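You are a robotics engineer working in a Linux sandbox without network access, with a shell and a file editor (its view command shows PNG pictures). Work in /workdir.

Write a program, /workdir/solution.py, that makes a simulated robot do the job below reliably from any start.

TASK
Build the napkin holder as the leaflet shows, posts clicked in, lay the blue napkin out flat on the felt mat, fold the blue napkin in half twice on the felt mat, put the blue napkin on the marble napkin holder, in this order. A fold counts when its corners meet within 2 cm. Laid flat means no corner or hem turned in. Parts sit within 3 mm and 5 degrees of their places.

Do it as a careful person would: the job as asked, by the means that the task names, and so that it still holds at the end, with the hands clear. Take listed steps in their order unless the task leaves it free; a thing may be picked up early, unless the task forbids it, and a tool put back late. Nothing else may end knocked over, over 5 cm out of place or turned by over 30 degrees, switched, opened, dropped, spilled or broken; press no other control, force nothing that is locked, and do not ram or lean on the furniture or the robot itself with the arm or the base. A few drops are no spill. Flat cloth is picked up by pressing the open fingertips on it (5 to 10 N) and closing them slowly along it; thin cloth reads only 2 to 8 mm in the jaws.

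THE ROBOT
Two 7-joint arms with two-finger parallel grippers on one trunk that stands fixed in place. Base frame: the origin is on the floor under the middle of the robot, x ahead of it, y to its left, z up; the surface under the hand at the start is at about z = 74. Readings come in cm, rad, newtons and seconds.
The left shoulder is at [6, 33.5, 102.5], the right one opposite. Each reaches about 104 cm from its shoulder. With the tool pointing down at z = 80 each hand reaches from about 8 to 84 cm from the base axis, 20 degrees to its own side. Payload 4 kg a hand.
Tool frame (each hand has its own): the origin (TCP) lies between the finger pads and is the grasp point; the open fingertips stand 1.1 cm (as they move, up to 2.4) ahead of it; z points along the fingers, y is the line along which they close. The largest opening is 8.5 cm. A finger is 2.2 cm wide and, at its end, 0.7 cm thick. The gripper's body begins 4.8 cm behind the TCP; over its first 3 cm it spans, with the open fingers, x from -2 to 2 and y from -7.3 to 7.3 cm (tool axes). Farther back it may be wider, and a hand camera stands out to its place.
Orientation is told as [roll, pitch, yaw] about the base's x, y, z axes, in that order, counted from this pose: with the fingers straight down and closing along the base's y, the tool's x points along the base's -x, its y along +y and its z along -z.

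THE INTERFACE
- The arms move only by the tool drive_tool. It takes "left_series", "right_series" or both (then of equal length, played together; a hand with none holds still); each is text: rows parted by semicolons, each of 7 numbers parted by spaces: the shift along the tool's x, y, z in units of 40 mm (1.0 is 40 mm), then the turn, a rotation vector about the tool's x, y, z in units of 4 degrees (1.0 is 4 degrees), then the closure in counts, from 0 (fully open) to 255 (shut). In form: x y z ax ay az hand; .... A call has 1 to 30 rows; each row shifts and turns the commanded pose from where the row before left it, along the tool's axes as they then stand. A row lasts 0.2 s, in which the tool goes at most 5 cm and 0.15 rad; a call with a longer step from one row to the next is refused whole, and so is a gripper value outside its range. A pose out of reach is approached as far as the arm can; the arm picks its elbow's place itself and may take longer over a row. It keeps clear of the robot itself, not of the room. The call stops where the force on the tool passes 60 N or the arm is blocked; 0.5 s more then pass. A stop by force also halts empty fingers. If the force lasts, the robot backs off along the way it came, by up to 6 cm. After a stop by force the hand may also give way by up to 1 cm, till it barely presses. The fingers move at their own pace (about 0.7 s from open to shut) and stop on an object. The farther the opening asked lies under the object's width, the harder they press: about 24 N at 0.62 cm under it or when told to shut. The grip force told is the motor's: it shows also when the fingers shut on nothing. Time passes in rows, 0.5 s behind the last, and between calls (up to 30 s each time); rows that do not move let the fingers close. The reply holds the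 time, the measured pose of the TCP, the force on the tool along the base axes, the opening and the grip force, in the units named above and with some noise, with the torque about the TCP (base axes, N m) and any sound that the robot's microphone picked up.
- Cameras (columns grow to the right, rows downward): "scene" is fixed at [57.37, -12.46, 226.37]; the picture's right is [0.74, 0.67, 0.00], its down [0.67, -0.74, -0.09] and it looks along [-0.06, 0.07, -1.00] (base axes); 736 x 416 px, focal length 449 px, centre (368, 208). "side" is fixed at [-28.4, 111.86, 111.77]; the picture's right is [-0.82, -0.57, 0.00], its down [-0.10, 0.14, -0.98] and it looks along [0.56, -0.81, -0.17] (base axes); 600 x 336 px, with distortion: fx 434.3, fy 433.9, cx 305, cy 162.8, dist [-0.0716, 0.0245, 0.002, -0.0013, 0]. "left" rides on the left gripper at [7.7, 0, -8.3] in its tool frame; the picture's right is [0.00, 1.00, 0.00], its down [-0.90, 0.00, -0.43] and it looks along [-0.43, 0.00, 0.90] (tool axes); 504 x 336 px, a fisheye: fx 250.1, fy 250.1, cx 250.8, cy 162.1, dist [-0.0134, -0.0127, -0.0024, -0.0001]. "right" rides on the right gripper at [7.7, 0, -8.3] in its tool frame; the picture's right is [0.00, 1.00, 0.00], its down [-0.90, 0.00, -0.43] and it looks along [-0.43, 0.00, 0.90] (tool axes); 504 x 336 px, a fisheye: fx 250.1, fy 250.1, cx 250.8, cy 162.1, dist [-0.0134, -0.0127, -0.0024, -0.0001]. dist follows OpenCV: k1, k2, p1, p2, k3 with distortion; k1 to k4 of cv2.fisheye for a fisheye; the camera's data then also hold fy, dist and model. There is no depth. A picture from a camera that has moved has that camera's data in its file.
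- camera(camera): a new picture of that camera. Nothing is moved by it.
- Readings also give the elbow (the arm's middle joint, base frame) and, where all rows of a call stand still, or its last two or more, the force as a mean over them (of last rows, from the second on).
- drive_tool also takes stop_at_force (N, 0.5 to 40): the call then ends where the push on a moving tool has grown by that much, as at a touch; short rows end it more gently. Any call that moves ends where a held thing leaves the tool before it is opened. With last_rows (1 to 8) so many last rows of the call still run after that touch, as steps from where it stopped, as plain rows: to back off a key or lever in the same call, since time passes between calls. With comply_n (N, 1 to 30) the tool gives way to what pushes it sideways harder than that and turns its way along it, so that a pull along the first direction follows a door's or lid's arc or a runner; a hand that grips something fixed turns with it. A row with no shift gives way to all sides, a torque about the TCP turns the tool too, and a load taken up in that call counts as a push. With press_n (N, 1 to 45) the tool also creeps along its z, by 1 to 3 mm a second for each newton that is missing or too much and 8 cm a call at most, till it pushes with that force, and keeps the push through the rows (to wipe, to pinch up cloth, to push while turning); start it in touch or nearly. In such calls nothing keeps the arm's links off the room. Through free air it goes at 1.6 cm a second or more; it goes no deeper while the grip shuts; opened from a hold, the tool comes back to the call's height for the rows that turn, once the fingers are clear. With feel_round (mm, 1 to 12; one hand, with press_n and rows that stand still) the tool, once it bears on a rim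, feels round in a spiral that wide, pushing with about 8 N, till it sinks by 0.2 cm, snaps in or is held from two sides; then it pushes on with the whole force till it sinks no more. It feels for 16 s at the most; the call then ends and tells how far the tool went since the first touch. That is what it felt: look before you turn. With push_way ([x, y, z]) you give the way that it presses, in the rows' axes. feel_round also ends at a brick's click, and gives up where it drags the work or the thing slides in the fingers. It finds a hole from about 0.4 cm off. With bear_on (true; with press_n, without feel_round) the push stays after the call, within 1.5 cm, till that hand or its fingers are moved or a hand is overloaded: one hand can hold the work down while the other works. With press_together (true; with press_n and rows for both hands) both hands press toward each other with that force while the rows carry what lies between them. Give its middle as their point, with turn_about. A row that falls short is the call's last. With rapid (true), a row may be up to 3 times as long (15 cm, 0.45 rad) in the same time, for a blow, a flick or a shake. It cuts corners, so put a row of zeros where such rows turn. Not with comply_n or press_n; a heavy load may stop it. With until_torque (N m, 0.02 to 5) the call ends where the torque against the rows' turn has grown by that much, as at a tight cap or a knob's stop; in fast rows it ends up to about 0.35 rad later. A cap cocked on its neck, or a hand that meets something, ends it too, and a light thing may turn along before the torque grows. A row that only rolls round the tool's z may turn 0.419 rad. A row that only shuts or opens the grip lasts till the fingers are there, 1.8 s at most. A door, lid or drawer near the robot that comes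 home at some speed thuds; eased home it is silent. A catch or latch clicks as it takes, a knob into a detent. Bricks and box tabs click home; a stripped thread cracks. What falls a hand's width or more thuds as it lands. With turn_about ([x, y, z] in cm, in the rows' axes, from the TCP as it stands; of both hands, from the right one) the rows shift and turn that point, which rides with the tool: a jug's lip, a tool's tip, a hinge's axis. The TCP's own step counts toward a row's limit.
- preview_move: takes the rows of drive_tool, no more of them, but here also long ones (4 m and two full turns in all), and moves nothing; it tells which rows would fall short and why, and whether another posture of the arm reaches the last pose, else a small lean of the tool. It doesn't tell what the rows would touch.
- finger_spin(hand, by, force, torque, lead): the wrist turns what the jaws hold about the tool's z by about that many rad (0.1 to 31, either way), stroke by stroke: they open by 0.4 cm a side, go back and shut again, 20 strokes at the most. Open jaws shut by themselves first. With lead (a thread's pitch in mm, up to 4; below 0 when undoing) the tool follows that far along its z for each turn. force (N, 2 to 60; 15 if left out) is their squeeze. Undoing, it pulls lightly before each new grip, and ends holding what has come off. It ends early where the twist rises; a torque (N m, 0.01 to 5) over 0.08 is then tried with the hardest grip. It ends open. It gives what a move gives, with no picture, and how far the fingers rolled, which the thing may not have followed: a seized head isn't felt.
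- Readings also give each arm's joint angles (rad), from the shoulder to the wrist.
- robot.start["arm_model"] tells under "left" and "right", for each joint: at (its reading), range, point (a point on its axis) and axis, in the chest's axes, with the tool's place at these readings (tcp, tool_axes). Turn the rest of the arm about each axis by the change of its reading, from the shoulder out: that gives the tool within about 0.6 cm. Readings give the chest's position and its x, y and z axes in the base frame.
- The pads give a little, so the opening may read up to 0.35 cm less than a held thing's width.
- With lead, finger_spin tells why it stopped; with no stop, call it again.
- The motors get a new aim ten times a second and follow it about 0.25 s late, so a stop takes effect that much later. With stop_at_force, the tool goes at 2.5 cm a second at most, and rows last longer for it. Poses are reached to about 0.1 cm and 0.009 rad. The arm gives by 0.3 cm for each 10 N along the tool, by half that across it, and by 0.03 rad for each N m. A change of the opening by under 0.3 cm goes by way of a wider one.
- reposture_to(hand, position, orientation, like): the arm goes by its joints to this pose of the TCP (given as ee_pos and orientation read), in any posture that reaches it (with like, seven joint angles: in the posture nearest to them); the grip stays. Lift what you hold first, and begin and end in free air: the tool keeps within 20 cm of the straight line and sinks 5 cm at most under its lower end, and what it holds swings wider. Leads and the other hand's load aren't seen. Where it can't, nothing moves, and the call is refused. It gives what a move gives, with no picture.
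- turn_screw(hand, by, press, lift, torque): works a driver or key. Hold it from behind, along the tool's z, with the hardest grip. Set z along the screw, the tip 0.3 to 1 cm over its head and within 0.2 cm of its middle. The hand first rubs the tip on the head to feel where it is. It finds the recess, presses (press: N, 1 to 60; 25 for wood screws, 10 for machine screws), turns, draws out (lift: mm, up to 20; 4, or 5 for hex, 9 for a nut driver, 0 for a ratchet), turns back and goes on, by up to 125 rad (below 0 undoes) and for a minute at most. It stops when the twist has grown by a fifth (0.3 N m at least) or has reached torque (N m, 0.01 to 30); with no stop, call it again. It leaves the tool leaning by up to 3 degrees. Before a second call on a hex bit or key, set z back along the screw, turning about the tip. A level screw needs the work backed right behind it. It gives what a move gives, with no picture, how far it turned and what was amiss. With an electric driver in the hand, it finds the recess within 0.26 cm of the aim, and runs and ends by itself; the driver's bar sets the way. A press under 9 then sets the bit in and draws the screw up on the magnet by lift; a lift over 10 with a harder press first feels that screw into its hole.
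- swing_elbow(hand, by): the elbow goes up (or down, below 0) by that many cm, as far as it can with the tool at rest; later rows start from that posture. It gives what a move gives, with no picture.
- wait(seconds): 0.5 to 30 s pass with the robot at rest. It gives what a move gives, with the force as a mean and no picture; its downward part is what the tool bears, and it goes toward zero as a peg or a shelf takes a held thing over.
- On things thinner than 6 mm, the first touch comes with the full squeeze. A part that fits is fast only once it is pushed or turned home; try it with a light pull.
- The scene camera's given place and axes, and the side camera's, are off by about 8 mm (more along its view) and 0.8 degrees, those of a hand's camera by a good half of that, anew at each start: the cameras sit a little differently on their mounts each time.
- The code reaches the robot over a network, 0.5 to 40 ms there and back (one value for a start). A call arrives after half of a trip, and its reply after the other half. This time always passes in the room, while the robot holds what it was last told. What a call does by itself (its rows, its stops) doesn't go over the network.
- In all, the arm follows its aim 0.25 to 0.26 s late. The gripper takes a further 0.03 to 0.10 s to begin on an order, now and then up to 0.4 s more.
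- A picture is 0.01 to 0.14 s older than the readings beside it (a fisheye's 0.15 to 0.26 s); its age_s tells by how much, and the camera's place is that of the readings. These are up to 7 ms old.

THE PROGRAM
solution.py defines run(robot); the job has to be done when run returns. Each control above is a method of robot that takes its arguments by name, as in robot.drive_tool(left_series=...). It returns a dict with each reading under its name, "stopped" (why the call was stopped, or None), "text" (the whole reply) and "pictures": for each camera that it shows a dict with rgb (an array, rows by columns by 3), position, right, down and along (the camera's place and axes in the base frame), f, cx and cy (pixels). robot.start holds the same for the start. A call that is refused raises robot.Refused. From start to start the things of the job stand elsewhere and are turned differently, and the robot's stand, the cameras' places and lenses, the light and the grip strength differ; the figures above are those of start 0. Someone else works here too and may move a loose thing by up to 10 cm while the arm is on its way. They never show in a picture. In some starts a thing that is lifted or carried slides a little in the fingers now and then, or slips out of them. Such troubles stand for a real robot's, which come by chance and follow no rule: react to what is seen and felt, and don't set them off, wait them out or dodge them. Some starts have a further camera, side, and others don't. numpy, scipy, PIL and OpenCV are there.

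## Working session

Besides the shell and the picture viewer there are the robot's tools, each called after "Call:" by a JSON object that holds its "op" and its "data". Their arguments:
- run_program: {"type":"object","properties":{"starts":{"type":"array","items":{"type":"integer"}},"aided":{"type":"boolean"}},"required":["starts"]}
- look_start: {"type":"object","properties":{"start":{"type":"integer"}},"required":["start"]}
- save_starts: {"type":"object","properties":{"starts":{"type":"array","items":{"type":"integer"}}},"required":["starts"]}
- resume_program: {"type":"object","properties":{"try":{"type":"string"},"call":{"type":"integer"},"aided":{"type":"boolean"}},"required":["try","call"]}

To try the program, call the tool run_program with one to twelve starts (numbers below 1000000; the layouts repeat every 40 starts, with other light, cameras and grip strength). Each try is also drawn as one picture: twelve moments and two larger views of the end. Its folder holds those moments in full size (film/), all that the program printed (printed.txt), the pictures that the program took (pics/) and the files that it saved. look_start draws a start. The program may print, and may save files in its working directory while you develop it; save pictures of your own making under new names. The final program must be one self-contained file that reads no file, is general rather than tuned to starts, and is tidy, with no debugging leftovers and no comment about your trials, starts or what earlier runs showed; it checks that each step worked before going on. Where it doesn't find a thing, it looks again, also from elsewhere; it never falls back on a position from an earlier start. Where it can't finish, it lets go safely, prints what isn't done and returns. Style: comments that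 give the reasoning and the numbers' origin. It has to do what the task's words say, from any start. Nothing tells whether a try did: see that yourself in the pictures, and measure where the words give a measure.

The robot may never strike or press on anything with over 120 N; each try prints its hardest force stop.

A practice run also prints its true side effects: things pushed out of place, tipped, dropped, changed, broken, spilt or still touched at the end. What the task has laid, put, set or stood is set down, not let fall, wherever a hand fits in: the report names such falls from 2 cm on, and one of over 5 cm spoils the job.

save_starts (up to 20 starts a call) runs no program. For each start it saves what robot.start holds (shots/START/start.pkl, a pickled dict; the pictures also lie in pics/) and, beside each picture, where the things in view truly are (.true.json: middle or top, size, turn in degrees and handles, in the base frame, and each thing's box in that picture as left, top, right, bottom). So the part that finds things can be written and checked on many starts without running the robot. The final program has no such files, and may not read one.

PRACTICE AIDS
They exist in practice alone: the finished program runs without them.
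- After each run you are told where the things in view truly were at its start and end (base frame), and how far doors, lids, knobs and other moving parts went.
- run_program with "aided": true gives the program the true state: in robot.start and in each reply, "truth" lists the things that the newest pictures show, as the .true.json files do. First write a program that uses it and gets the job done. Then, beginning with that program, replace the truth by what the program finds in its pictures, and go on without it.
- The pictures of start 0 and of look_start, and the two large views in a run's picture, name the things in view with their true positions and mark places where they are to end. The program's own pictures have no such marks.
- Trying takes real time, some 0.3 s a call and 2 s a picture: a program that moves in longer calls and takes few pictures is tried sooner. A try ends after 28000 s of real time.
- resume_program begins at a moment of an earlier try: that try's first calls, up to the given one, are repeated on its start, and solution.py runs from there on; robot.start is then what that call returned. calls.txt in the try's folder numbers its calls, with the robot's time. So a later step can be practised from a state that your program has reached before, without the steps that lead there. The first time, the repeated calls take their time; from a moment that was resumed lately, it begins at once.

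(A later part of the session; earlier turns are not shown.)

```bash
cd /workdir; grep -n "" runs/086_start0/log.txt | grep -v "pic#" | awk -F: '$1>150' | cut -c1-210 | head -90
```

```text
151:116 165.9 (153) wait {'seconds': 0.5} | L [37.95, 43.92, 105.87] [0.1, 0.0, -180.0] F[0.5, -0.8, -0.3] o8.51/0 e35,145 q0.0,-0.0,1.3,0.3 | R [43.44, -30.12, 83.26] [0.1, -15.1, -119.3] F[0.0, -0.7, 1.6] o1.
152:## LOOK fit 117
154:## HELD [43.48, -30.22, 79.34] [-0.03, -0.06, 1.0] T[43.5, -30.1, 79.4]
155:## SOCKET [36.64, -23.42] [36.64, -23.55]
156:118 168.1 (157) drive  | R [43.5, -29.85, 86.58] [-0.2, -18.8, -119.3] F[0.7, -1.1, -0.6] o1.31/24 e-33,138 q-0.4,0.5,1.1,0.4 
157:119 169.6 (158) drive  | R [36.65, -23.18, 86.64] [-0.2, -18.8, -119.2] F[0.6, 0.7, -1.4] o1.31/23 e-30,139 q-0.4,0.4,1.1,0.2 
158:120 171.1 (160) drive {'stop_at_force': 2.5} | R [36.77, -23.14, 85.13] [-0.2, -18.8, -119.2] F[-0.1, 0.1, -0.5] o1.31/24 e-29,138 q-0.4,0.4,1.0,0.2 
159:121 171.8 (161) drive  | R [36.77, -23.14, 85.14] [-0.3, -18.8, -119.2] F[-0.5, -0.4, -0.7] o1.31/24 e-29,138 q-0.4,0.4,1.0,0.2 
160:122 172.6 (162) drive  | R [36.79, -23.1, 85.08] [0.1, -19.2, -119.3] F[-0.4, 0.4, 0.0] o1.31/24 e-29,138 q-0.4,0.4,1.0,0.2 
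161:123 173.4 (163) drive  | R [36.71, -23.06, 85.01] [-0.1, -19.0, -119.6] F[-0.2, 0.4, -0.2] o1.31/24 e-29,138 q-0.4,0.4,1.0,0.2 
162:124 175.8 (165) drive {'stop_at_force': 3} | R [36.76, -23.15, 84.03] [0.0, -19.0, -119.6] F[1.0, -0.8, -0.8] o1.31/24 e-29,138 q-0.4,0.4,1.0,0.2 stopped in row 9 (right hand): FORCE
163:## touch [0.0, 0.0] 0.43 False
164:125 176.9 (167) drive  | R [36.74, -23.08, 83.98] [0.3, -19.0, -119.7] F[2.8, -0.7, 0.3] o1.31/23 e-29,138 q-0.4,0.4,1.0,0.2 
165:## step 0.48 [2.8, -0.7, 0.3] False
166:126 177.6 (167) drive  | R [36.75, -23.1, 83.97] [0.1, -19.0, -119.6] F[1.7, -1.4, 0.1] o1.31/24 e-29,138 q-0.4,0.4,1.0,0.2 
167:127 178.7 (169) drive  | R [36.74, -23.1, 83.85] [0.0, -19.0, -119.6] F[0.7, 0.0, -0.8] o1.31/24 e-29,138 q-0.4,0.4,1.0,0.2 
168:## step 0.61 [0.7, 0.0, -0.8] False
169:128 180.4 (171) drive {'stop_at_force': 14} | R [36.91, -23.05, 83.28] [0.0, -18.9, -119.6] F[3.4, 2.2, -2.4] o1.31/24 e-29,137 q-0.4,0.4,1.0,0.2 heard: snap / stopped in row 5 (right hand): FORCE
170:## pushed 1.18 True
171:129 181.2 (171) drive  | R [36.91, -23.05, 83.28] [0.0, -18.9, -119.6] F[2.2, 1.1, -1.8] o1.31/24 e-29,137 q-0.4,0.4,1.0,0.2 
172:130 182.2 (172) drive {'stop_at_force': 3} | R [36.92, -23.05, 83.28] [0.0, -18.9, -119.6] F[0.6, 2.0, -1.0] o1.31/24 e-28,137 q-0.4,0.4,1.0,0.2 stopped in row 3 (right hand): FORCE
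173:## INSERT True T[36.8, -23.3, 79.5]
174:131 183.3 (173) drive  | R [36.87, -23.1, 83.28] [0.0, -18.9, -119.6] F[-0.3, 0.2, -1.0] o3.02/0 e-29,137 q-0.4,0.4,1.0,0.2 
175:132 184.5 (174) drive  | R [36.8, -23.07, 89.99] [0.0, -18.8, -119.6] F[0.2, 0.2, -0.1] o3.02/0 e-30,140 q-0.4,0.4,1.2,0.3 
176:133 187.3 (176) drive  | R [63.5, -29.08, 95.06] [0.0, 10.1, -179.8] F[-0.2, -0.1, 0.2] o8.51/0 e-34,137 q-0.2,0.1,1.0,-0.2 
177:134 188.4 (177) wait {'seconds': 0.5} | L [37.95, 43.92, 105.87] [0.1, 0.0, -180.0] F[0.2, -0.6, 0.2] o8.51/0 e34,144 q0.0,-0.0,1.3,0.3 | R [63.5, -29.08, 95.01] [0.0, 10.0, -179.8] F[-0.3, -0.3, 0.0] o8.51
178:## LOOK two_views 135
180:136 189.3 (178) drive  | R [63.55, -35.98, 95.03] [-0.1, 10.0, -179.7] F[0.1, 0.0, 0.3] o8.51/0 e-37,137 q-0.2,0.1,1.0,-0.0 
181:137 190.3 (179) wait {'seconds': 0.5} | L [37.95, 43.92, 105.87] [0.1, 0.0, -180.0] F[-0.5, -0.5, 0.3] o8.51/0 e34,144 q0.0,-0.0,1.3,0.3 | R [63.49, -36.03, 95.04] [0.0, 10.1, -179.8] F[-0.1, 0.4, 0.0] o8.5
182:## LOOK two_views 138
184:## POSTS 2 T[[36.8, -46.7, 79.5], [36.8, -23.3, 79.5], [69.8, -33.7, 78.3], [69.7, -39.2, 78.3]]
185:139 194.3 (183) drive  | R [69.57, -33.76, 90.04] [-0.1, -15.2, -54.6] F[0.4, -0.2, -0.7] o2.97/0 e-38,130 q-0.5,0.7,1.2,1.7 
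186:140 196.0 (184) drive  | R [69.64, -33.85, 85.54] [-0.1, -15.1, -54.7] F[0.3, 0.5, -1.2] o2.97/0 e-38,129 q-0.5,0.7,1.1,1.7 
187:141 197.0 (185) wait {'seconds': 0.5} | L [37.95, 43.92, 105.87] [0.1, 0.0, -180.0] F[0.3, 0.6, 0.5] o8.51/0 e34,144 q0.0,-0.0,1.3,0.3 | R [69.63, -33.85, 85.52] [-0.1, -15.1, -54.7] F[-0.2, -0.6, -0.3] o2.
188:## LOOK take_standing 142
190:## CLOSE [[69.82, -33.85]] T[69.8, -33.7, 78.3]
191:143 197.7 (187) drive  | R [69.72, -33.93, 84.98] [-0.1, -15.1, -54.7] F[-0.1, -0.1, 0.1] o2.97/0 e-38,128 q-0.5,0.7,1.1,1.7 
192:144 198.5 (188) drive  | R [69.8, -33.9, 85.09] [-0.1, -15.1, -54.7] F[-0.9, 0.6, 0.4] o2.97/0 e-38,128 q-0.5,0.7,1.1,1.7 
193:145 200.4 (189) drive  | R [69.69, -33.83, 78.83] [-0.1, -15.1, -54.7] F[0.5, -0.2, 0.0] o2.97/0 e-38,126 q-0.5,0.8,1.0,1.6 
194:146 201.5 (191) drive  | R [69.69, -33.82, 78.83] [-0.1, -15.1, -54.7] F[-0.2, 0.1, 0.0] o1.38/24 e-38,126 q-0.5,0.8,1.0,1.6 
195:147 203.8 (193) drive {'stop_at_force': 12} | R [69.79, -33.87, 83.01] [-0.1, -15.1, -54.7] F[0.3, 0.0, -2.2] o1.38/24 e-39,127 q-0.5,0.8,1.1,1.6 
196:148 205.3 (195) drive  | R [59.84, -34.06, 83.02] [-0.1, -14.8, -54.6] F[-0.8, -0.5, -0.8] o1.38/24 e-39,133 q-0.5,0.8,0.9,1.5 
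197:149 206.4 (196) drive  | R [53.48, -30.07, 83.01] [0.0, -14.8, -54.6] F[0.3, -0.5, -0.5] o1.38/23 e-36,136 q-0.5,0.8,0.8,1.3 
198:150 207.4 (197) wait {'seconds': 0.5} | L [37.95, 43.92, 105.87] [0.1, 0.0, -180.0] F[0.0, 0.9, 0.2] o8.51/0 e34,144 q0.0,-0.0,1.3,0.3 | R [53.48, -30.08, 82.98] [0.0, -14.8, -54.6] F[-0.5, -0.1, 0.4] o1.38
199:## LOOK fit 151
201:## HELD [53.53, -30.15, 82.5] [0.0, -0.0, 1.0] T[53.5, -30.0, 82.5]
202:## SOCKET [60.26, -23.32] [60.04, -23.36]
203:152 208.4 (199) drive  | R [53.49, -30.08, 82.99] [0.0, -14.8, -54.6] F[0.2, 0.0, -0.6] o1.38/24 e-37,136 q-0.5,0.8,0.8,1.3 
204:153 209.9 (201) drive  | R [60.25, -23.13, 82.95] [0.0, -15.2, -54.5] F[0.7, -0.2, -0.5] o1.38/24 e-33,132 q-0.5,0.8,1.0,1.3 
205:154 211.4 (202) drive {'stop_at_force': 2.5} | R [60.3, -23.19, 81.52] [0.1, -15.2, -54.6] F[0.1, -0.3, 0.0] o1.38/24 e-32,131 q-0.5,0.8,0.9,1.3 
206:155 212.2 (203) drive  | R [60.3, -23.19, 81.54] [0.1, -15.3, -54.6] F[0.4, -0.4, 0.1] o1.38/24 e-32,131 q-0.5,0.8,0.9,1.3 
207:156 212.9 (204) drive  | R [60.28, -23.13, 81.56] [0.1, -14.8, -54.5] F[0.7, -0.2, -1.2] o1.38/24 e-32,131 q-0.5,0.8,0.9,1.3 
208:157 213.6 (205) drive  | R [60.19, -23.2, 81.51] [0.1, -14.8, -54.6] F[-0.9, 0.4, -0.2] o1.38/24 e-32,131 q-0.5,0.8,0.9,1.3 
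209:158 217.0 (208) drive {'stop_at_force': 3} | R [60.27, -23.32, 80.02] [0.1, -14.8, -54.6] F[0.1, 0.3, 1.2] o1.38/24 e-32,130 q-0.5,0.8,0.9,1.3 stopped in row 14 (right hand): FORCE
210:## touch [0.0, 0.0] 1.01 False
211:159 218.6 (211) drive {'stop_at_force': 14} | R [60.19, -23.3, 79.92] [0.1, -14.8, -54.6] F[0.5, -0.2, 0.5] o1.38/24 e-32,130 q-0.5,0.8,0.9,1.3 heard: snap / stopped in row 5 (right hand): FORCE
212:## pushed 1.11 True
213:160 219.3 (211) drive  | R [60.19, -23.3, 79.92] [0.1, -14.8, -54.6] F[0.3, -0.3, -0.2] o1.38/23 e-32,130 q-0.5,0.8,0.9,1.3 
214:161 220.4 (213) drive {'stop_at_force': 3} | R [60.19, -23.3, 79.92] [0.1, -14.8, -54.6] F[0.7, 0.3, -0.6] o1.38/24 e-32,130 q-0.5,0.8,0.9,1.3 stopped in row 3 (right hand): FORCE
215:## INSERT True T[60.2, -23.3, 79.5]
216:162 221.5 (214) drive  | R [60.19, -23.3, 79.93] [0.1, -14.8, -54.6] F[0.1, 0.1, 0.4] o3.03/0 e-32,130 q-0.5,0.8,0.9,1.3 
217:163 222.8 (215) drive  | R [60.25, -23.28, 90.05] [0.1, -15.1, -54.6] F[-0.9, -0.5, 0.3] o3.03/0 e-33,135 q-0.5,0.7,1.1,1.4 
218:164 226.6 (218) drive  | R [63.72, -28.98, 95.09] [0.1, 9.9, -179.5] F[0.0, -0.2, -0.6] o8.47/0 e-34,137 q-0.1,0.1,1.0,-0.1 
219:165 227.6 (219) wait {'seconds': 0.5} | L [37.95, 43.92, 105.87] [0.1, 0.0, -180.0] F[0.1, -0.2, -1.1] o8.51/0 e34,144 q0.0,-0.0,1.3,0.3 | R [63.67, -28.95, 95.03] [0.2, 9.9, -179.3] F[0.6, 0.5, 0.2] o8.47/
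220:## LOOK two_views 166
222:167 228.5 (220) drive  | R [63.78, -35.89, 95.07] [0.0, 9.9, -179.2] F[-0.4, 0.8, 0.6] o8.47/0 e-37,138 q-0.1,0.1,1.0,0.0 
223:168 229.5 (221) wait {'seconds': 0.5} | L [37.96, 43.92, 105.87] [0.1, 0.0, -180.0] F[-0.6, -0.3, 0.2] o8.51/0 e34,144 q0.0,-0.0,1.3,0.3 | R [63.78, -35.95, 95.09] [0.2, 9.9, -179.3] F[-0.2, 0.7, -0.2] o8.4
224:## LOOK two_views 169
226:## POSTS 1 T[[36.8, -46.7, 79.5], [36.8, -23.3, 79.5], [60.2, -23.3, 79.5], [69.7, -39.3, 78.3]]
227:170 233.6 (225) drive  | R [69.8, -39.14, 90.04] [-0.4, -15.1, -54.2] F[0.2, 0.4, 0.2] o3.00/0 e-41,130 q-0.5,0.7,1.2,1.8 
228:171 234.6 (226) drive  | R [69.81, -39.2, 85.57] [-0.4, -15.1, -54.4] F[-0.3, -0.3, -0.4] o3.00/0 e-41,128 q-0.5,0.7,1.1,1.8 
229:172 235.6 (227) wait {'seconds': 0.5} | L [37.95, 43.92, 105.87] [0.1, 0.0, -180.0] F[-0.5, -1.1, -0.2] o8.51/0 e34,144 q0.0,-0.0,1.3,0.3 | R [69.79, -39.19, 85.62] [-0.4, -15.1, -54.4] F[0.2, 0.4, 0.8] o3.
230:## LOOK take_standing 173
232:## CLOSE [[69.71, -39.39]] T[69.7, -39.3, 78.3]
233:174 236.3 (228) drive  | R [69.81, -39.34, 85.08] [-0.4, -15.1, -54.4] F[0.1, -0.5, 0.0] o3.00/0 e-41,128 q-0.5,0.7,1.1,1.8 
234:175 237.1 (229) drive  | R [69.81, -39.34, 85.1] [0.1, -15.0, -54.5] F[0.4, 0.4, 0.0] o3.00/0 e-41,129 q-0.5,0.7,1.0,1.8 
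235:176 237.8 (230) drive  | R [69.7, -39.45, 85.11] [0.1, -15.0, -54.5] F[0.9, 0.0, 0.2] o3.00/0 e-41,129 q-0.5,0.7,1.0,1.8 
236:177 239.7 (231) drive  | R [69.7, -39.38, 78.84] [0.1, -15.0, -54.5] F[-0.6, 0.8, -0.4] o3.00/0 e-41,126 q-0.4,0.7,0.9,1.7 
237:178 241.0 (232) drive  | R [69.7, -39.39, 78.86] [0.1, -15.0, -54.5] F[-0.4, 0.6, 0.1] o1.34/24 e-41,126 q-0.4,0.7,0.9,1.7 
238:179 244.1 (235) drive {'stop_at_force': 12} | R [69.65, -39.47, 82.94] [0.1, -15.0, -54.5] F[-0.3, 0.3, -1.4] o1.34/24 e-41,128 q-0.5,0.7,1.0,1.8 
239:180 246.2 (238) drive  | R [60.19, -39.51, 82.96] [0.1, -15.0, -54.5] F[-0.1, -0.8, -0.4] o1.34/24 e-41,133 q-0.5,0.8,0.8,1.6 
240:181 248.9 (241) drive  | R [53.64, -40.09, 83.14] [0.0, -15.2, -144.0] F[-0.5, 1.2, -0.4] o1.30/24 e-38,132 q-0.1,0.3,1.1,0.5 
241:182 249.9 (242) wait {'seconds': 0.5} | L [37.95, 43.92, 105.87] [0.1, 0.0, -180.0] F[-0.6, 0.1, 0.1] o8.51/0 e35,144 q0.0,-0.0,1.3,0.3 | R [53.64, -40.08, 83.12] [0.0, -15.2, -144.1] F[0.4, 0.0, -0.6] o1.3
242:## LOOK fit 183
244:## HELD [53.73, -40.23, 82.58] [0.0, 0.0, 1.0] T[53.8, -40.0, 82.6]
245:## SOCKET [60.24, -46.91] [60.23, -46.76]
246:184 252.8 (247) drive  | R [53.4, -40.2, 83.13] [-0.2, -15.0, -54.2] F[-0.6, 0.1, -0.2] o1.33/24 e-41,137 q-0.4,0.8,0.7,1.5 
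247:185 254.4 (249) drive  | R [60.04, -46.99, 83.05] [-0.5, -14.9, -54.3] F[-3.1, 1.3, 0.2] o1.34/24 e-46,133 q-0.5,0.8,0.8,1.8 
248:186 255.8 (251) drive {'stop_at_force': 2.5} | R [60.28, -47.06, 82.55] [-0.2, -15.4, -54.4] F[0.4, 0.1, 0.6] o1.34/24 e-45,133 q-0.5,0.8,0.8,1.8 stopped in row 4 (right hand): FORCE
249:187 256.5 (252) drive  | R [60.18, -46.97, 82.67] [-0.2, -15.4, -54.4] F[-0.6, -0.4, -1.1] o1.34/24 e-45,133 q-0.5,0.8,0.8,1.8 
```

```bash
cd /workdir; grep -n "" runs/086_start0/log.txt | grep -v "pic#\|LOOK\| wait " | awk -F: '$1>249 && $1<345' | sed 's/ e-[0-9]*,[0-9]* q[-0-9.,]*//' | cut -c1-170 | head -64; sed -n 1,260p src/50_holder.py
```

```text
250:188 258.0 (254) drive {'stop_at_force': 3} | R [60.24, -46.98, 83.34] [-0.2, -15.4, -54.4] F[-0.3, 0.0, -1.1] o1.34/24 
251:## INSERT False T[59.7, -46.3, 79.8]
252:189 258.9 (255) drive {'stop_at_force': 8} | R [60.17, -47.07, 84.15] [-0.2, -15.4, -54.4] F[0.0, -0.5, 0.3] o1.34/24 
253:190 261.7 (259) drive  | R [53.36, -39.97, 83.12] [-0.4, -15.0, -144.0] F[0.4, -0.2, -0.9] o1.34/24 
257:## HELD [53.56, -39.9, 79.35] [-0.77, -0.56, 0.3] T[54.0, -39.4, 79.7]
258:193 264.7 (264) drive  | R [48.29, -35.1, 83.19] [-0.3, -15.0, -144.0] F[0.5, 0.5, 1.0] o1.34/24 
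259:194 265.9 (265) drive {'stop_at_force': 2.5} | R [48.33, -35.08, 82.5] [-0.4, -15.0, -144.0] F[0.7, -0.8, 0.6] o1.34/24 stopped in row 3 (right hand): FORCE
260:195 266.6 (266) drive  | R [48.31, -35.08, 82.5] [-0.4, -15.0, -144.0] F[0.1, 0.7, -0.7] o1.34/24 
261:196 267.7 (267) drive  | R [48.31, -35.08, 82.5] [-0.4, -15.0, -144.0] F[0.2, -0.4, 0.2] o3.03/0 
262:197 268.9 (268) drive  | R [48.21, -35.18, 89.95] [-0.4, -14.9, -144.0] F[-0.3, 0.4, -0.6] o3.03/0 
263:198 270.4 (269) drive  | R [48.22, -35.18, 89.94] [-0.4, -15.0, -144.0] F[-0.9, 0.6, -0.1] o8.52/0 
264:199 272.1 (270) drive  | R [45.47, -29.14, 100.03] [0.2, 10.0, -179.7] F[-0.9, -0.1, 0.0] o8.52/0 
268:202 274.2 (273) drive  | R [45.58, -36.15, 99.96] [0.1, 9.9, -179.6] F[-0.5, 0.1, -0.4] o8.52/0 
272:## LYING [(0.88, [47.0, -36.0], 217), (0.68, [34.7, -49.3], 233)] T[[36.8, -46.7, 79.5], [36.8, -23.3, 79.5], [60.2, -23.3, 79.5], [47.1, -35.8, 76.3]]
273:205 280.5 (279) drive  | R [48.55, -34.82, 87.47] [-0.1, -0.1, 36.6] F[-0.3, -0.2, 0.1] o4.02/0 
277:## CLOSE [(0.77, [47.05, -35.92], 217)] T[47.1, -35.8, 76.3]
278:## GRIP (0, 0, 0) 0.00
279:208 282.8 (282) drive  | R [47.0, -35.85, 86.95] [-0.1, -0.2, 36.8] F[-0.2, -0.1, -0.5] o2.62/0 
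280:209 286.2 (284) drive {'stop_at_force': 3} | R [46.92, -35.9, 79.95] [-0.1, -0.1, 36.8] F[-0.1, 0.5, 0.4] o2.60/0 
281:210 286.9 (284) drive  | R [46.94, -35.89, 79.98] [-0.1, -0.1, 36.8] F[0.1, -0.5, 0.7] o2.60/0 
282:211 287.6 (285) drive  | R [47.02, -35.96, 79.87] [-0.1, -0.1, 36.8] F[-0.4, -0.2, -0.3] o2.64/0 
283:212 289.5 (286) drive {'stop_at_force': 3} | R [46.98, -35.98, 77.97] [-0.1, -0.1, 36.8] F[0.1, 0.4, 0.5] o2.64/0 stopped in row 7 (right hand): FORCE
284:213 290.2 (287) drive  | R [46.97, -35.97, 78.07] [-0.1, -0.1, 36.8] F[0.7, 0.4, 0.9] o2.64/0 
285:214 291.6 (288) drive  | R [46.97, -35.97, 78.07] [-0.1, -0.1, 36.8] F[-0.3, -0.9, 0.6] o1.30/24 
286:215 292.3 (289) drive {'stop_at_force': 8} | R [46.98, -35.88, 78.58] [-0.1, -0.1, 36.8] F[-0.2, -0.1, -0.9] o1.30/24 
287:216 293.6 (290) drive {'stop_at_force': 8} | R [48.33, -35.17, 78.57] [-0.1, -0.1, 36.8] F[0.2, -0.7, 0.0] o1.30/24 
288:217 300.0 (299) drive  | R [48.79, -34.36, 79.21] [0.6, -0.8, -88.9] F[0.1, 0.5, -0.7] o1.30/24 the right upper arm leant on something, up to 54 N / hardest press of 
289:218 301.4 (301) drive {'stop_at_force': 2.5} | R [49.07, -34.72, 78.49] [1.3, -1.1, -89.0] F[0.1, 0.3, -0.2] o1.30/24 the right upper arm leant on something, up to 59
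290:219 302.1 (301) drive  | R [49.07, -34.7, 78.49] [1.3, -1.1, -89.0] F[-0.4, 1.0, -0.3] o1.30/24 the right upper arm leant on something, up to 23 N / hardest press of 
291:220 303.2 (302) drive  | R [49.15, -34.62, 78.59] [1.2, -1.0, -89.1] F[-0.2, 0.2, -0.4] o3.01/0 the right upper arm leant on something, up to 27 N / hardest press of 
292:221 304.1 (303) drive  | R [48.89, -34.14, 79.6] [0.8, -0.8, -88.4] F[0.0, 0.0, -0.7] o3.01/0 the right upper arm leant on something, up to 49 N / hardest press of ba
293:222 309.2 (307) drive  | R [48.38, -26.86, 87.39] [-0.2, 29.6, 90.1] F[-0.4, 0.2, -0.1] o4.00/0 the right upper arm leant on something, up to 8 N / hardest press of b
297:## CLOSE [(0.88, [49.06, -35.0], 91)] T[49.1, -34.9, 76.3]
298:225 311.8 (310) drive  | R [48.96, -32.32, 86.82] [0.1, 44.8, 91.2] F[-0.7, -0.5, 0.1] o3.00/0 hardest press of base, trunk or arm so far: 58 N / stops so far: 2
299:226 315.1 (313) drive {'stop_at_force': 3} | R [49.0, -32.23, 79.92] [0.0, 44.8, 91.2] F[0.3, 0.0, 0.1] o3.00/0 hardest press of base, trunk or arm so far: 58 N / sto
300:227 315.9 (314) drive  | R [48.96, -32.24, 79.96] [0.1, 44.8, 91.2] F[0.2, -0.3, 0.4] o3.00/0 hardest press of base, trunk or arm so far: 58 N / stops so far: 2
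301:228 316.6 (314) drive  | R [48.97, -32.24, 79.96] [0.1, 44.8, 91.2] F[-0.2, -0.4, 0.1] o3.00/0 hardest press of base, trunk or arm so far: 58 N / stops so far: 2
302:229 317.3 (315) drive  | R [49.06, -32.3, 79.96] [0.1, 44.7, 91.7] F[0.7, 0.3, 0.7] o3.00/0 hardest press of base, trunk or arm so far: 58 N / stops so far: 2
303:230 318.0 (316) drive  | R [48.98, -32.26, 79.97] [-0.4, 45.1, 91.3] F[0.1, 0.4, -0.9] o3.00/0 hardest press of base, trunk or arm so far: 58 N / stops so far: 2
304:231 320.1 (317) drive {'stop_at_force': 3} | R [48.97, -32.26, 78.03] [-0.3, 45.1, 91.4] F[-0.8, 0.0, 0.7] o3.00/0 hardest press of base, trunk or arm so far: 58 N / 
305:232 320.8 (318) drive  | R [48.96, -32.27, 78.16] [-0.4, 45.1, 91.4] F[0.9, 0.4, -0.5] o3.00/0 hardest press of base, trunk or arm so far: 58 N / stops so far: 2
306:233 321.9 (319) drive  | R [48.96, -32.27, 78.16] [-0.4, 45.2, 91.4] F[-0.1, -0.2, 0.9] o1.31/23 hardest press of base, trunk or arm so far: 58 N / stops so far: 2
307:234 322.6 (320) drive  | R [48.92, -32.29, 79.08] [-0.4, 45.1, 91.3] F[0.5, -0.7, -1.6] o1.31/24 hardest press of base, trunk or arm so far: 58 N / stops so far: 2
308:235 323.8 (321) drive  | R [48.42, -36.51, 79.19] [0.1, 45.2, 90.5] F[0.6, 0.5, -0.7] o1.31/24 hardest press of base, trunk or arm so far: 58 N / stops so far: 2
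309:236 328.8 (328) drive  | R [48.48, -37.25, 83.68] [-0.1, -45.1, -89.6] F[-0.1, 0.4, -0.9] o1.31/24 hardest press of base, trunk or arm so far: 58 N / stops so far: 2
310:237 329.9 (329) drive  | R [52.6, -42.2, 85.27] [0.0, -45.1, -89.8] F[0.1, 1.1, -0.3] o1.05/1 hardest press of base, trunk or arm so far: 58 N / stops so far: 2
314:## HELD False False T[66.1, -45.7, 2.8]
315:240 332.2 (333) drive  | R [52.57, -42.17, 85.25] [0.0, -45.1, -89.7] F[-0.6, 1.0, 0.6] o3.03/0 hardest press of base, trunk or arm so far: 58 N / stops so far: 2
316:241 333.1 (334) drive  | R [52.45, -42.16, 90.07] [0.1, -45.0, -89.8] F[0.1, -0.2, 0.5] o3.03/0 hardest press of base, trunk or arm so far: 58 N / stops so far: 2
317:242 336.3 (337) drive  | R [45.68, -29.13, 100.02] [-0.1, 10.1, -179.8] F[-0.2, 0.4, -0.4] o8.54/0 hardest press of base, trunk or arm so far: 58 N / stops so far: 2
321:245 338.4 (339) drive  | R [45.67, -36.17, 100.0] [0.0, 10.0, -179.7] F[-0.2, -0.5, 0.5] o8.54/0 hardest press of base, trunk or arm so far: 58 N / stops so far: 2
325:## LYING [(0.67, [34.7, -49.3], 232)] T[[36.8, -46.7, 79.5], [36.8, -23.3, 79.5], [60.2, -23.3, 79.5], [81.9, -30.3, 0.7]]
326:248 342.7 (345) drive  | R [36.7, -46.68, 87.53] [0.0, -20.1, -128.0] F[0.0, 0.4, 0.5] o3.99/0 hardest press of base, trunk or arm so far: 58 N / stops so far: 2
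330:## CLOSE [] T[36.8, -46.7, 79.5]
331:251 344.6 (348) drive  | R [36.73, -46.68, 90.07] [0.1, -20.0, -128.0] F[-0.9, 0.1, 0.9] o3.99/0 hardest press of base, trunk or arm so far: 58 N / stops so far: 2
332:252 347.5 (350) drive  | R [45.72, -29.18, 99.82] [0.2, 9.8, -179.6] F[0.0, 0.1, 0.4] o8.49/0 hardest press of base, trunk or arm so far: 58 N / stops so far: 2
336:255 350.2 (353) drive  | R [45.78, -36.12, 99.94] [0.2, 9.8, -179.5] F[-0.3, -0.4, 0.4] o8.49/0 hardest press of base, trunk or arm so far: 58 N / stops so far: 2
340:## LYING [(0.68, [34.7, -49.3], 232), (0.51, [33.6, -21.9], 156)] T[[36.8, -46.7, 79.5], [36.8, -23.3, 79.5], [60.2, -23.3, 79.5], [81.9, -30.3, 0.7]]
341:258 354.6 (358) drive  | R [36.63, -46.49, 87.41] [-0.1, -20.0, -127.6] F[0.1, 0.1, -0.1] o4.07/0 hardest press of base, trunk or arm so far: 58 N / stops so far: 2

# ---------------------------------------------------------------------------------------------
# Building the holder, with the right hand. Parts are carried low, so one that slips stays close.
# ---------------------------------------------------------------------------------------------

# Each socket (ahead, left), the camera's side for a look at it, and its side while the post goes in.
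# In this order the camera never comes down on a seated post; the wall and the leaflet stay clear.
SOCKETS = (((-1, -1), -55 * DEG, 60 * DEG), ((-1, 1), 60 * DEG, 60 * DEG),
           ((1, 1), 125 * DEG, 125 * DEG), ((1, -1), 35 * DEG, 125 * DEG))
POST_LEAN = -15 * DEG  # lets the camera see the post's foot past the fingertips
FOOT_Z = SOCKET_Z + 2.0  # a carried post clears the block even after it has slid down in the jaws
OVER_POSTS_Z = POST_SEATED_Z + POST_HALF + 1.2
RAIL_GRIP_OFF = 3.2  # so far from its middle, the far eye is right under the camera
HAND = "right"


def below_tcp(axes, opening=0.0):
    """From the TCP down to the fingers' lowest corner; they are 2.2 cm wide."""
    return -tip_ahead(opening) * axes[2, 2] + 1.1 * abs(axes[2, 0])


def clash(position, axes, opening, obstacles):
    """How deep the hand at a pose reaches into obstacles, which are given as (x, y, z, radius)."""
    x, y, z = ((obstacles[:, :3] - position) @ axes).T
    behind = tip_ahead(opening) - z
    wide = np.interp(behind, (0, 2, 3.3, 6), (opening / 2 + 0.8, opening / 2 + 1.7, opening / 2 + 3, 7.3))
    thick = np.interp(behind, (3, 3.5, 10, 10.5), (1.1, 2, 2, 4))
    return max(0.0, (np.min([wide - abs(y), thick - abs(x), behind], axis=0) + obstacles[:, 3]).max())


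class Fitter:
    """What the work with posts and with rails has in common."""

    def __init__(self, bench):
        self.bench, self.arms = bench, bench.arms

    def holds(self, least):
        return least < self.arms.opening(HAND) < least + 1.1

    def touch_down(self, xy, floor, axes, opening):
        """Sink till the fingertips touch something at a place, or are just under `floor`. Returns their height."""
        arms = self.arms
        xy, below = xy - tip_ahead(opening) * axes[:2, 2], below_tcp(axes, opening)
        arms.go(HAND, at(xy, max(floor + 2.5, OVER_POSTS_Z) + below), axes, grip_for(opening), speed=12)
        if arms.go(HAND, at(xy, floor + 2.0 + below), speed=2.5, stop_at_force=3):
            arms.settle(HAND, at(xy, floor + 2.0 + below), axes)
            arms.shift(HAND, -UP * 2.6, speed=2, stop_at_force=3)
        return arms.position(HAND)[2] - below

    def shut(self, room=0.12):
        """Take the fingertips off what they stand on and close them."""
        self.arms.shift(HAND, UP * room)
        self.arms.go(HAND, grip=255, rest=1)

    def release(self, rise_to=90):
        self.arms.go(HAND, grip=grip_for(3.0 if self.arms.opening(HAND) < 3 else 8.5), rest=1)
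        self.bench.rise(HAND, rise_to)

    def set_down(self):
        """Lower what the hand holds till it bears, and let go."""
        if self.arms.opening(HAND) > 0.5:
            self.arms.shift(HAND, -UP * 12, speed=2, stop_at_force=2.5)
            self.arms.shift(HAND, UP * 1.2 * abs(self.arms.aim[HAND][1][2, 1]))  # room for a lower finger to open
        self.release()


class PostFitter(Fitter):
    """A held post is described by its middle and its axis, from foot to head, in the tool's axes."""

    def __init__(self, bench):
        super().__init__(bench)
        self.seated, self.in_block, self.missed, self.stray = [], [], [], False

    def fit_all(self):
        for corner, look_side, side in SOCKETS:
            if not any(self.fit(np.array(corner), look_side, side) for _ in range(12)):
                raise Failed("a post is not clicked in")

    def two_views(self, point, z):
        bench = self.bench
        bench.rise(HAND, 90)
        return [bench.look_at(HAND, point + at(bench.holder.left * y, 0), z, bench.holder.yaw, 10 * DEG, 0)
                for y in (6, -1)]

    def obstacles(self):
        """The marble's edge, the sockets and the standing posts."""
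        holder = self.bench.holder
        posts = self.in_block + [holder.place(*corner * SOCKET_OFF) for corner in self.seated]
        return np.array(
            [(*holder.place(*(side + left_of(side) * s) * MARBLE_HALF), MARBLE_Z - 0.1, 0)
             for side in CIRCLE[::4] for s in np.linspace(-1, 1, 27)]
            + [(*holder.place(*np.array(corner) * SOCKET_OFF), SOCKET_Z - 0.8, 1.0) for corner, _, _ in SOCKETS]
            + [(*xy, z, 0.9) for xy in posts for z in np.arange(75.0, 83.0, 1.5)])

    def take_from_block(self):
        """Take the leftmost post out of the block."""
        holder = self.bench.holder
        for ahead, left, z in ((19, 0, 95), (17, 8, 102)):
            block = at(holder.place(ahead, left), 81)
            posts = [xy for xy in find_standing_posts(self.two_views(block, z), block[:2], 22, POST_IN_BLOCK_Z)
                     if np.abs(holder.local(xy)).max() > MARBLE_HALF + 1]
            note('POSTS', len(posts), truth('brass post'))  # DEV
            for xy in sorted(posts, key=lambda xy: -holder.local(xy)[1]):
                self.in_block = [other for other in posts if other is not xy]
                held = self.take_standing(xy, POST_IN_BLOCK_Z, 125 * DEG)
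                if held:
                    return held
        return None

    def take_standing(self, xy, z, side):
        """Lift a post that stands with its middle at the height z."""
        bench, arms = self.bench, self.arms
        axes = tool(bench.holder.yaw + side, POST_LEAN)
        arms.go(HAND, at(xy, 90), axes, grip_for(3.0))
        arms.go(HAND, at(xy, z + 7.2))
        close = find_standing_posts([bench.look(HAND)], xy, 2.0, z)
        note('CLOSE', np.array(close), truth('brass post', near=xy))  # DEV
        if close:
            arms.settle(HAND, at(close[0], z + 6.7), axes)
            if arms.shift(HAND, -UP * 6.25, speed=5):
                middle = axes.T @ (at(close[0], z) - arms.position(HAND))
                arms.go(HAND, grip=255, rest=1)
                if self.holds(0.9) and arms.shift(HAND, UP * (FOOT_Z + POST_HALF - z), speed=2.5, stop_at_force=12):
                    return middle * (1, 0, 1), axes.T @ UP
        self.release()
        return None

    def take_stray(self, side):
        """Search the table for a post that has slipped out of the hand, and take it up."""
        bench, holder = self.bench, self.bench.holder
        for ahead, left in ((0, 0), (-9, -4), (14, 0), (-4, 22), (10, 28)):
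            place = holder.place(ahead, left)
            views = self.two_views(at(place, MARBLE_Z), 100)
            lying = [(score, post) for z in (MARBLE_Z, TABLE_Z) for score, post in find_lying_posts(views, place, 24, z)
                     if abs(bench.floor(post.middle) - z) < 0.8 and len(self.misses(post.middle)) < 4]
            note('LYING', [(round(s, 2), p.middle.round(1).tolist(), round(p.yaw / DEG)) for s, p in lying], truth('brass post'))  # DEV
            if lying:
                post = max(lying, key=lambda found: found[0] - 0.1 * len(self.misses(found[1].middle)))[1]
                ahead, left = holder.local(post.middle)
                if max(abs(ahead), abs(left)) > 5 or abs(wrap(post.yaw - holder.yaw - math.pi / 2)) > 35 * DEG:
                    post = self.move_to_middle(post)
                return post and self.stand_up(post)
            known = self.in_block + [holder.place(*corner * SOCKET_OFF) for corner in self.seated]
            for z in (MARBLE_Z, TABLE_Z):
                for xy in find_standing_posts(views, place, 24, z + POST_HALF):
                    if bench.floor(xy) == z and all(norm(xy - other) > 2 for other in known) and len(self.misses(xy)) < 2:
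                        self.missed.append((xy, False))
                        return self.take_standing(xy, z + POST_HALF, side)
        self.stray = False
        return None

    def misses(self, xy):
        """The earlier grips at this place: whether each was by the post's ends."""
        return [by_ends for place, by_ends in self.missed if norm(place - xy) < 1.5]

    def look_closely(self, post, side, lean):
        floor = self.bench.floor(post.middle)
        view = self.bench.look_at(HAND, at(post.middle, floor), 87.5, side, lean, grip_for(4.0))
        close = find_lying_posts([view], post.middle, 3.0, floor)
        note('CLOSE', [(round(s, 2), p.middle.round(2).tolist(), round(p.yaw / DEG)) for s, p in close], truth('brass post', near=post.middle))  # DEV
        return max(close, key=lambda found: found[0])[1] if close else None

    def move_to_middle(self, post):
        """Lay a lying post in the marble's middle with its head to the left. Returns where it should be then."""
        bench, arms, holder = self.bench, self.arms, self.bench.holder
        goal, floor, obstacles = Frame(holder.middle, holder.yaw + math.pi / 2), bench.floor(post.middle), self.obstacles()

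        def grip(post, quarter, lean, off):
            """Place, axes and opening. With the camera along the post the jaws take its shaft, else its ends."""
            side = post.yaw + quarter * math.pi / 2
            return post.middle + way(side) * off * (0.6 if quarter % 2 else 2.0), tool(side, lean), 8.5 if quarter % 2 else 2.6

        def cost(option):
            (xy, axes, opening), (end, end_axes, _) = grip(post, *option), grip(goal, *option)
            position = at(xy - tip_ahead(opening) * axes[:2, 2], floor + below_tcp(axes, opening))
            return (5 * clash(position, axes, opening, obstacles) + strain(HAND, position, axes)
                    + strain(HAND, *tips(at(end, MARBLE_Z), end_axes)) + option[1] + 0.2 * abs(option[2])
                    + 0.8 * (option[0] % 2) + 2 * self.misses(post.middle).count(option[0] % 2 == 1))

        options = list(itertools.product(range(4), (0, 15 * DEG, 35 * DEG), (0, -1, 1)))
        rough, side = post, post.yaw + min(options, key=cost)[0] // 2 * math.pi
        post = self.look_closely(post, side, 0)
        if not post:
            self.missed.append((rough.middle, False))
            return None
        option = min(options, key=cost)
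        note('GRIP', option, cost(option))  # DEV
        xy, axes, opening = grip(post, *option)
        self.missed.append((post.middle, opening > 8))
        self.touch_down(xy, floor, axes, opening)
        self.shut(0.5 if opening > 8 else 0.12)  # wide jaws reach further as they close
        start = arms.position(HAND)
        way_there = np.linspace(post.middle, goal.middle, 12)
        crowded = any(norm(xy - holder.place(*corner * SOCKET_OFF)) < 7.5 for xy in way_there for corner in self.seated)
        rise = 0.5 if floor == MARBLE_Z else (OVER_POSTS_Z if crowded else SOCKET_Z + 0.6) - floor
        there = start + at(goal.middle - post.middle, rise)
        if not (self.holds(6.8 if opening > 8 else 0.9) and arms.shift(HAND, UP * rise, speed=2.5, stop_at_force=8)
                and arms.go(HAND, there, speed=2.5, stop_at_force=8)):
            self.set_down()
            return None
        spin = turn(UP * (goal.yaw - post.yaw))
        arms.go(HAND, at(goal.middle, MARBLE_Z + 0.5) + spin @ (start - at(post.middle, floor)), spin @ axes, speed=5)
        self.set_down()
        self.missed.pop()
        return goal

    def stand_up(self, post):
        """Take a lying post with the hand leaning by 45 degrees. Half a turn of the wrist then stands it upright."""
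        arms, holder = self.arms, self.bench.holder
        post = self.look_closely(post, post.yaw + math.pi, 30 * DEG)
        if not post or abs(wrap(post.yaw - holder.yaw - math.pi / 2)) > 45 * DEG:
            return None
        axes = tool(post.yaw + math.pi, 45 * DEG)
        landed = self.touch_down(post.place(1.0, 0), MARBLE_Z, axes, 3.0) < MARBLE_Z + 0.5
        self.shut()
        middle, axis = axes.T @ (at(post.middle, MARBLE_Z + 0.7) - arms.position(HAND)) * (1, 0, 1), axes.T @ at(post.ahead, 0)
        place = holder.place(0, -4)  # here the camera swings clear of the seated posts
        lying, upright = tool(holder.yaw - math.pi / 2, 45 * DEG), tool(holder.yaw + math.pi / 2, -45 * DEG)
        if (landed and self.holds(0.9) and arms.shift(HAND, UP * 1.0, speed=5)
                and arms.go(HAND, at(place, MARBLE_Z + 1.7) - lying @ middle, lying, speed=8)
                and arms.go(HAND, at(place, MARBLE_Z + 1.7 + POST_HALF) - upright @ middle, upright)):
            return middle, axis
        self.set_down()
        return None

    def fit(self, corner, look_side, side):
        """Fetch a post and click it into the socket at this corner."""
        bench, arms = self.bench, self.arms
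        if self.stray:
            gripped = self.take_stray(side)
        else:
            gripped, self.stray = self.take_from_block(), True  # until it is in its socket
        if gripped is None:
            return False
        lean, inside = POST_LEAN, (5.0, 5.0)  # the sockets are near the table's edges, so looks are taken further in
        if abs(gripped[1][0]) > 0.5:
            lean, inside, look_side, side = -45 * DEG, (4.0, 9.0), math.pi / 2, math.pi / 2
        foot = gripped[0] - gripped[1] * POST_HALF
        ahead, left = bench.holder.local(arms.position(HAND))
        if ahead > MARBLE_HALF:  # pass between the far sockets
            arms.go(HAND, at(bench.holder.place(SOCKET_OFF, np.clip(left, -5, 5)), arms.aim[HAND][0][2]), speed=15)
        for _ in range(3):
            holder = bench.holder
            axes, beside = tool(holder.yaw + look_side, lean), at(holder.place(*corner * inside), FOOT_Z)
            if not (self.holds(0.9) and arms.go(HAND, beside - axes @ foot, axes, speed=15)):
                break
            view = bench.look(HAND)
            held = self.holds(0.9) and find_post_in_hand(view, *gripped)
            note('HELD', held and arms.position(HAND) + arms.pose(HAND)[1] @ held[0], held and arms.pose(HAND)[1] @ held[1], truth('brass post', near=arms.position(HAND)))  # DEV
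            if not held or held[1] @ gripped[1] < math.cos(20 * DEG):
                break
            foot, socket = held[0] - held[1] * POST_HALF, find_socket(view, holder.place(*corner * SOCKET_OFF), 2.0)
            note('SOCKET', socket, holder.place(*corner * SOCKET_OFF))  # DEV
            if socket is None:
                bench.find_base()
                continue
            axes = tool(holder.yaw + side, lean)
            axes = turn(np.cross(axes @ held[1], UP)) @ axes
            clicked = arms.go(HAND, beside - axes @ foot, axes) and self.insert(socket, axes, foot)
            note('INSERT', clicked, truth('brass post', near=socket))  # DEV
```

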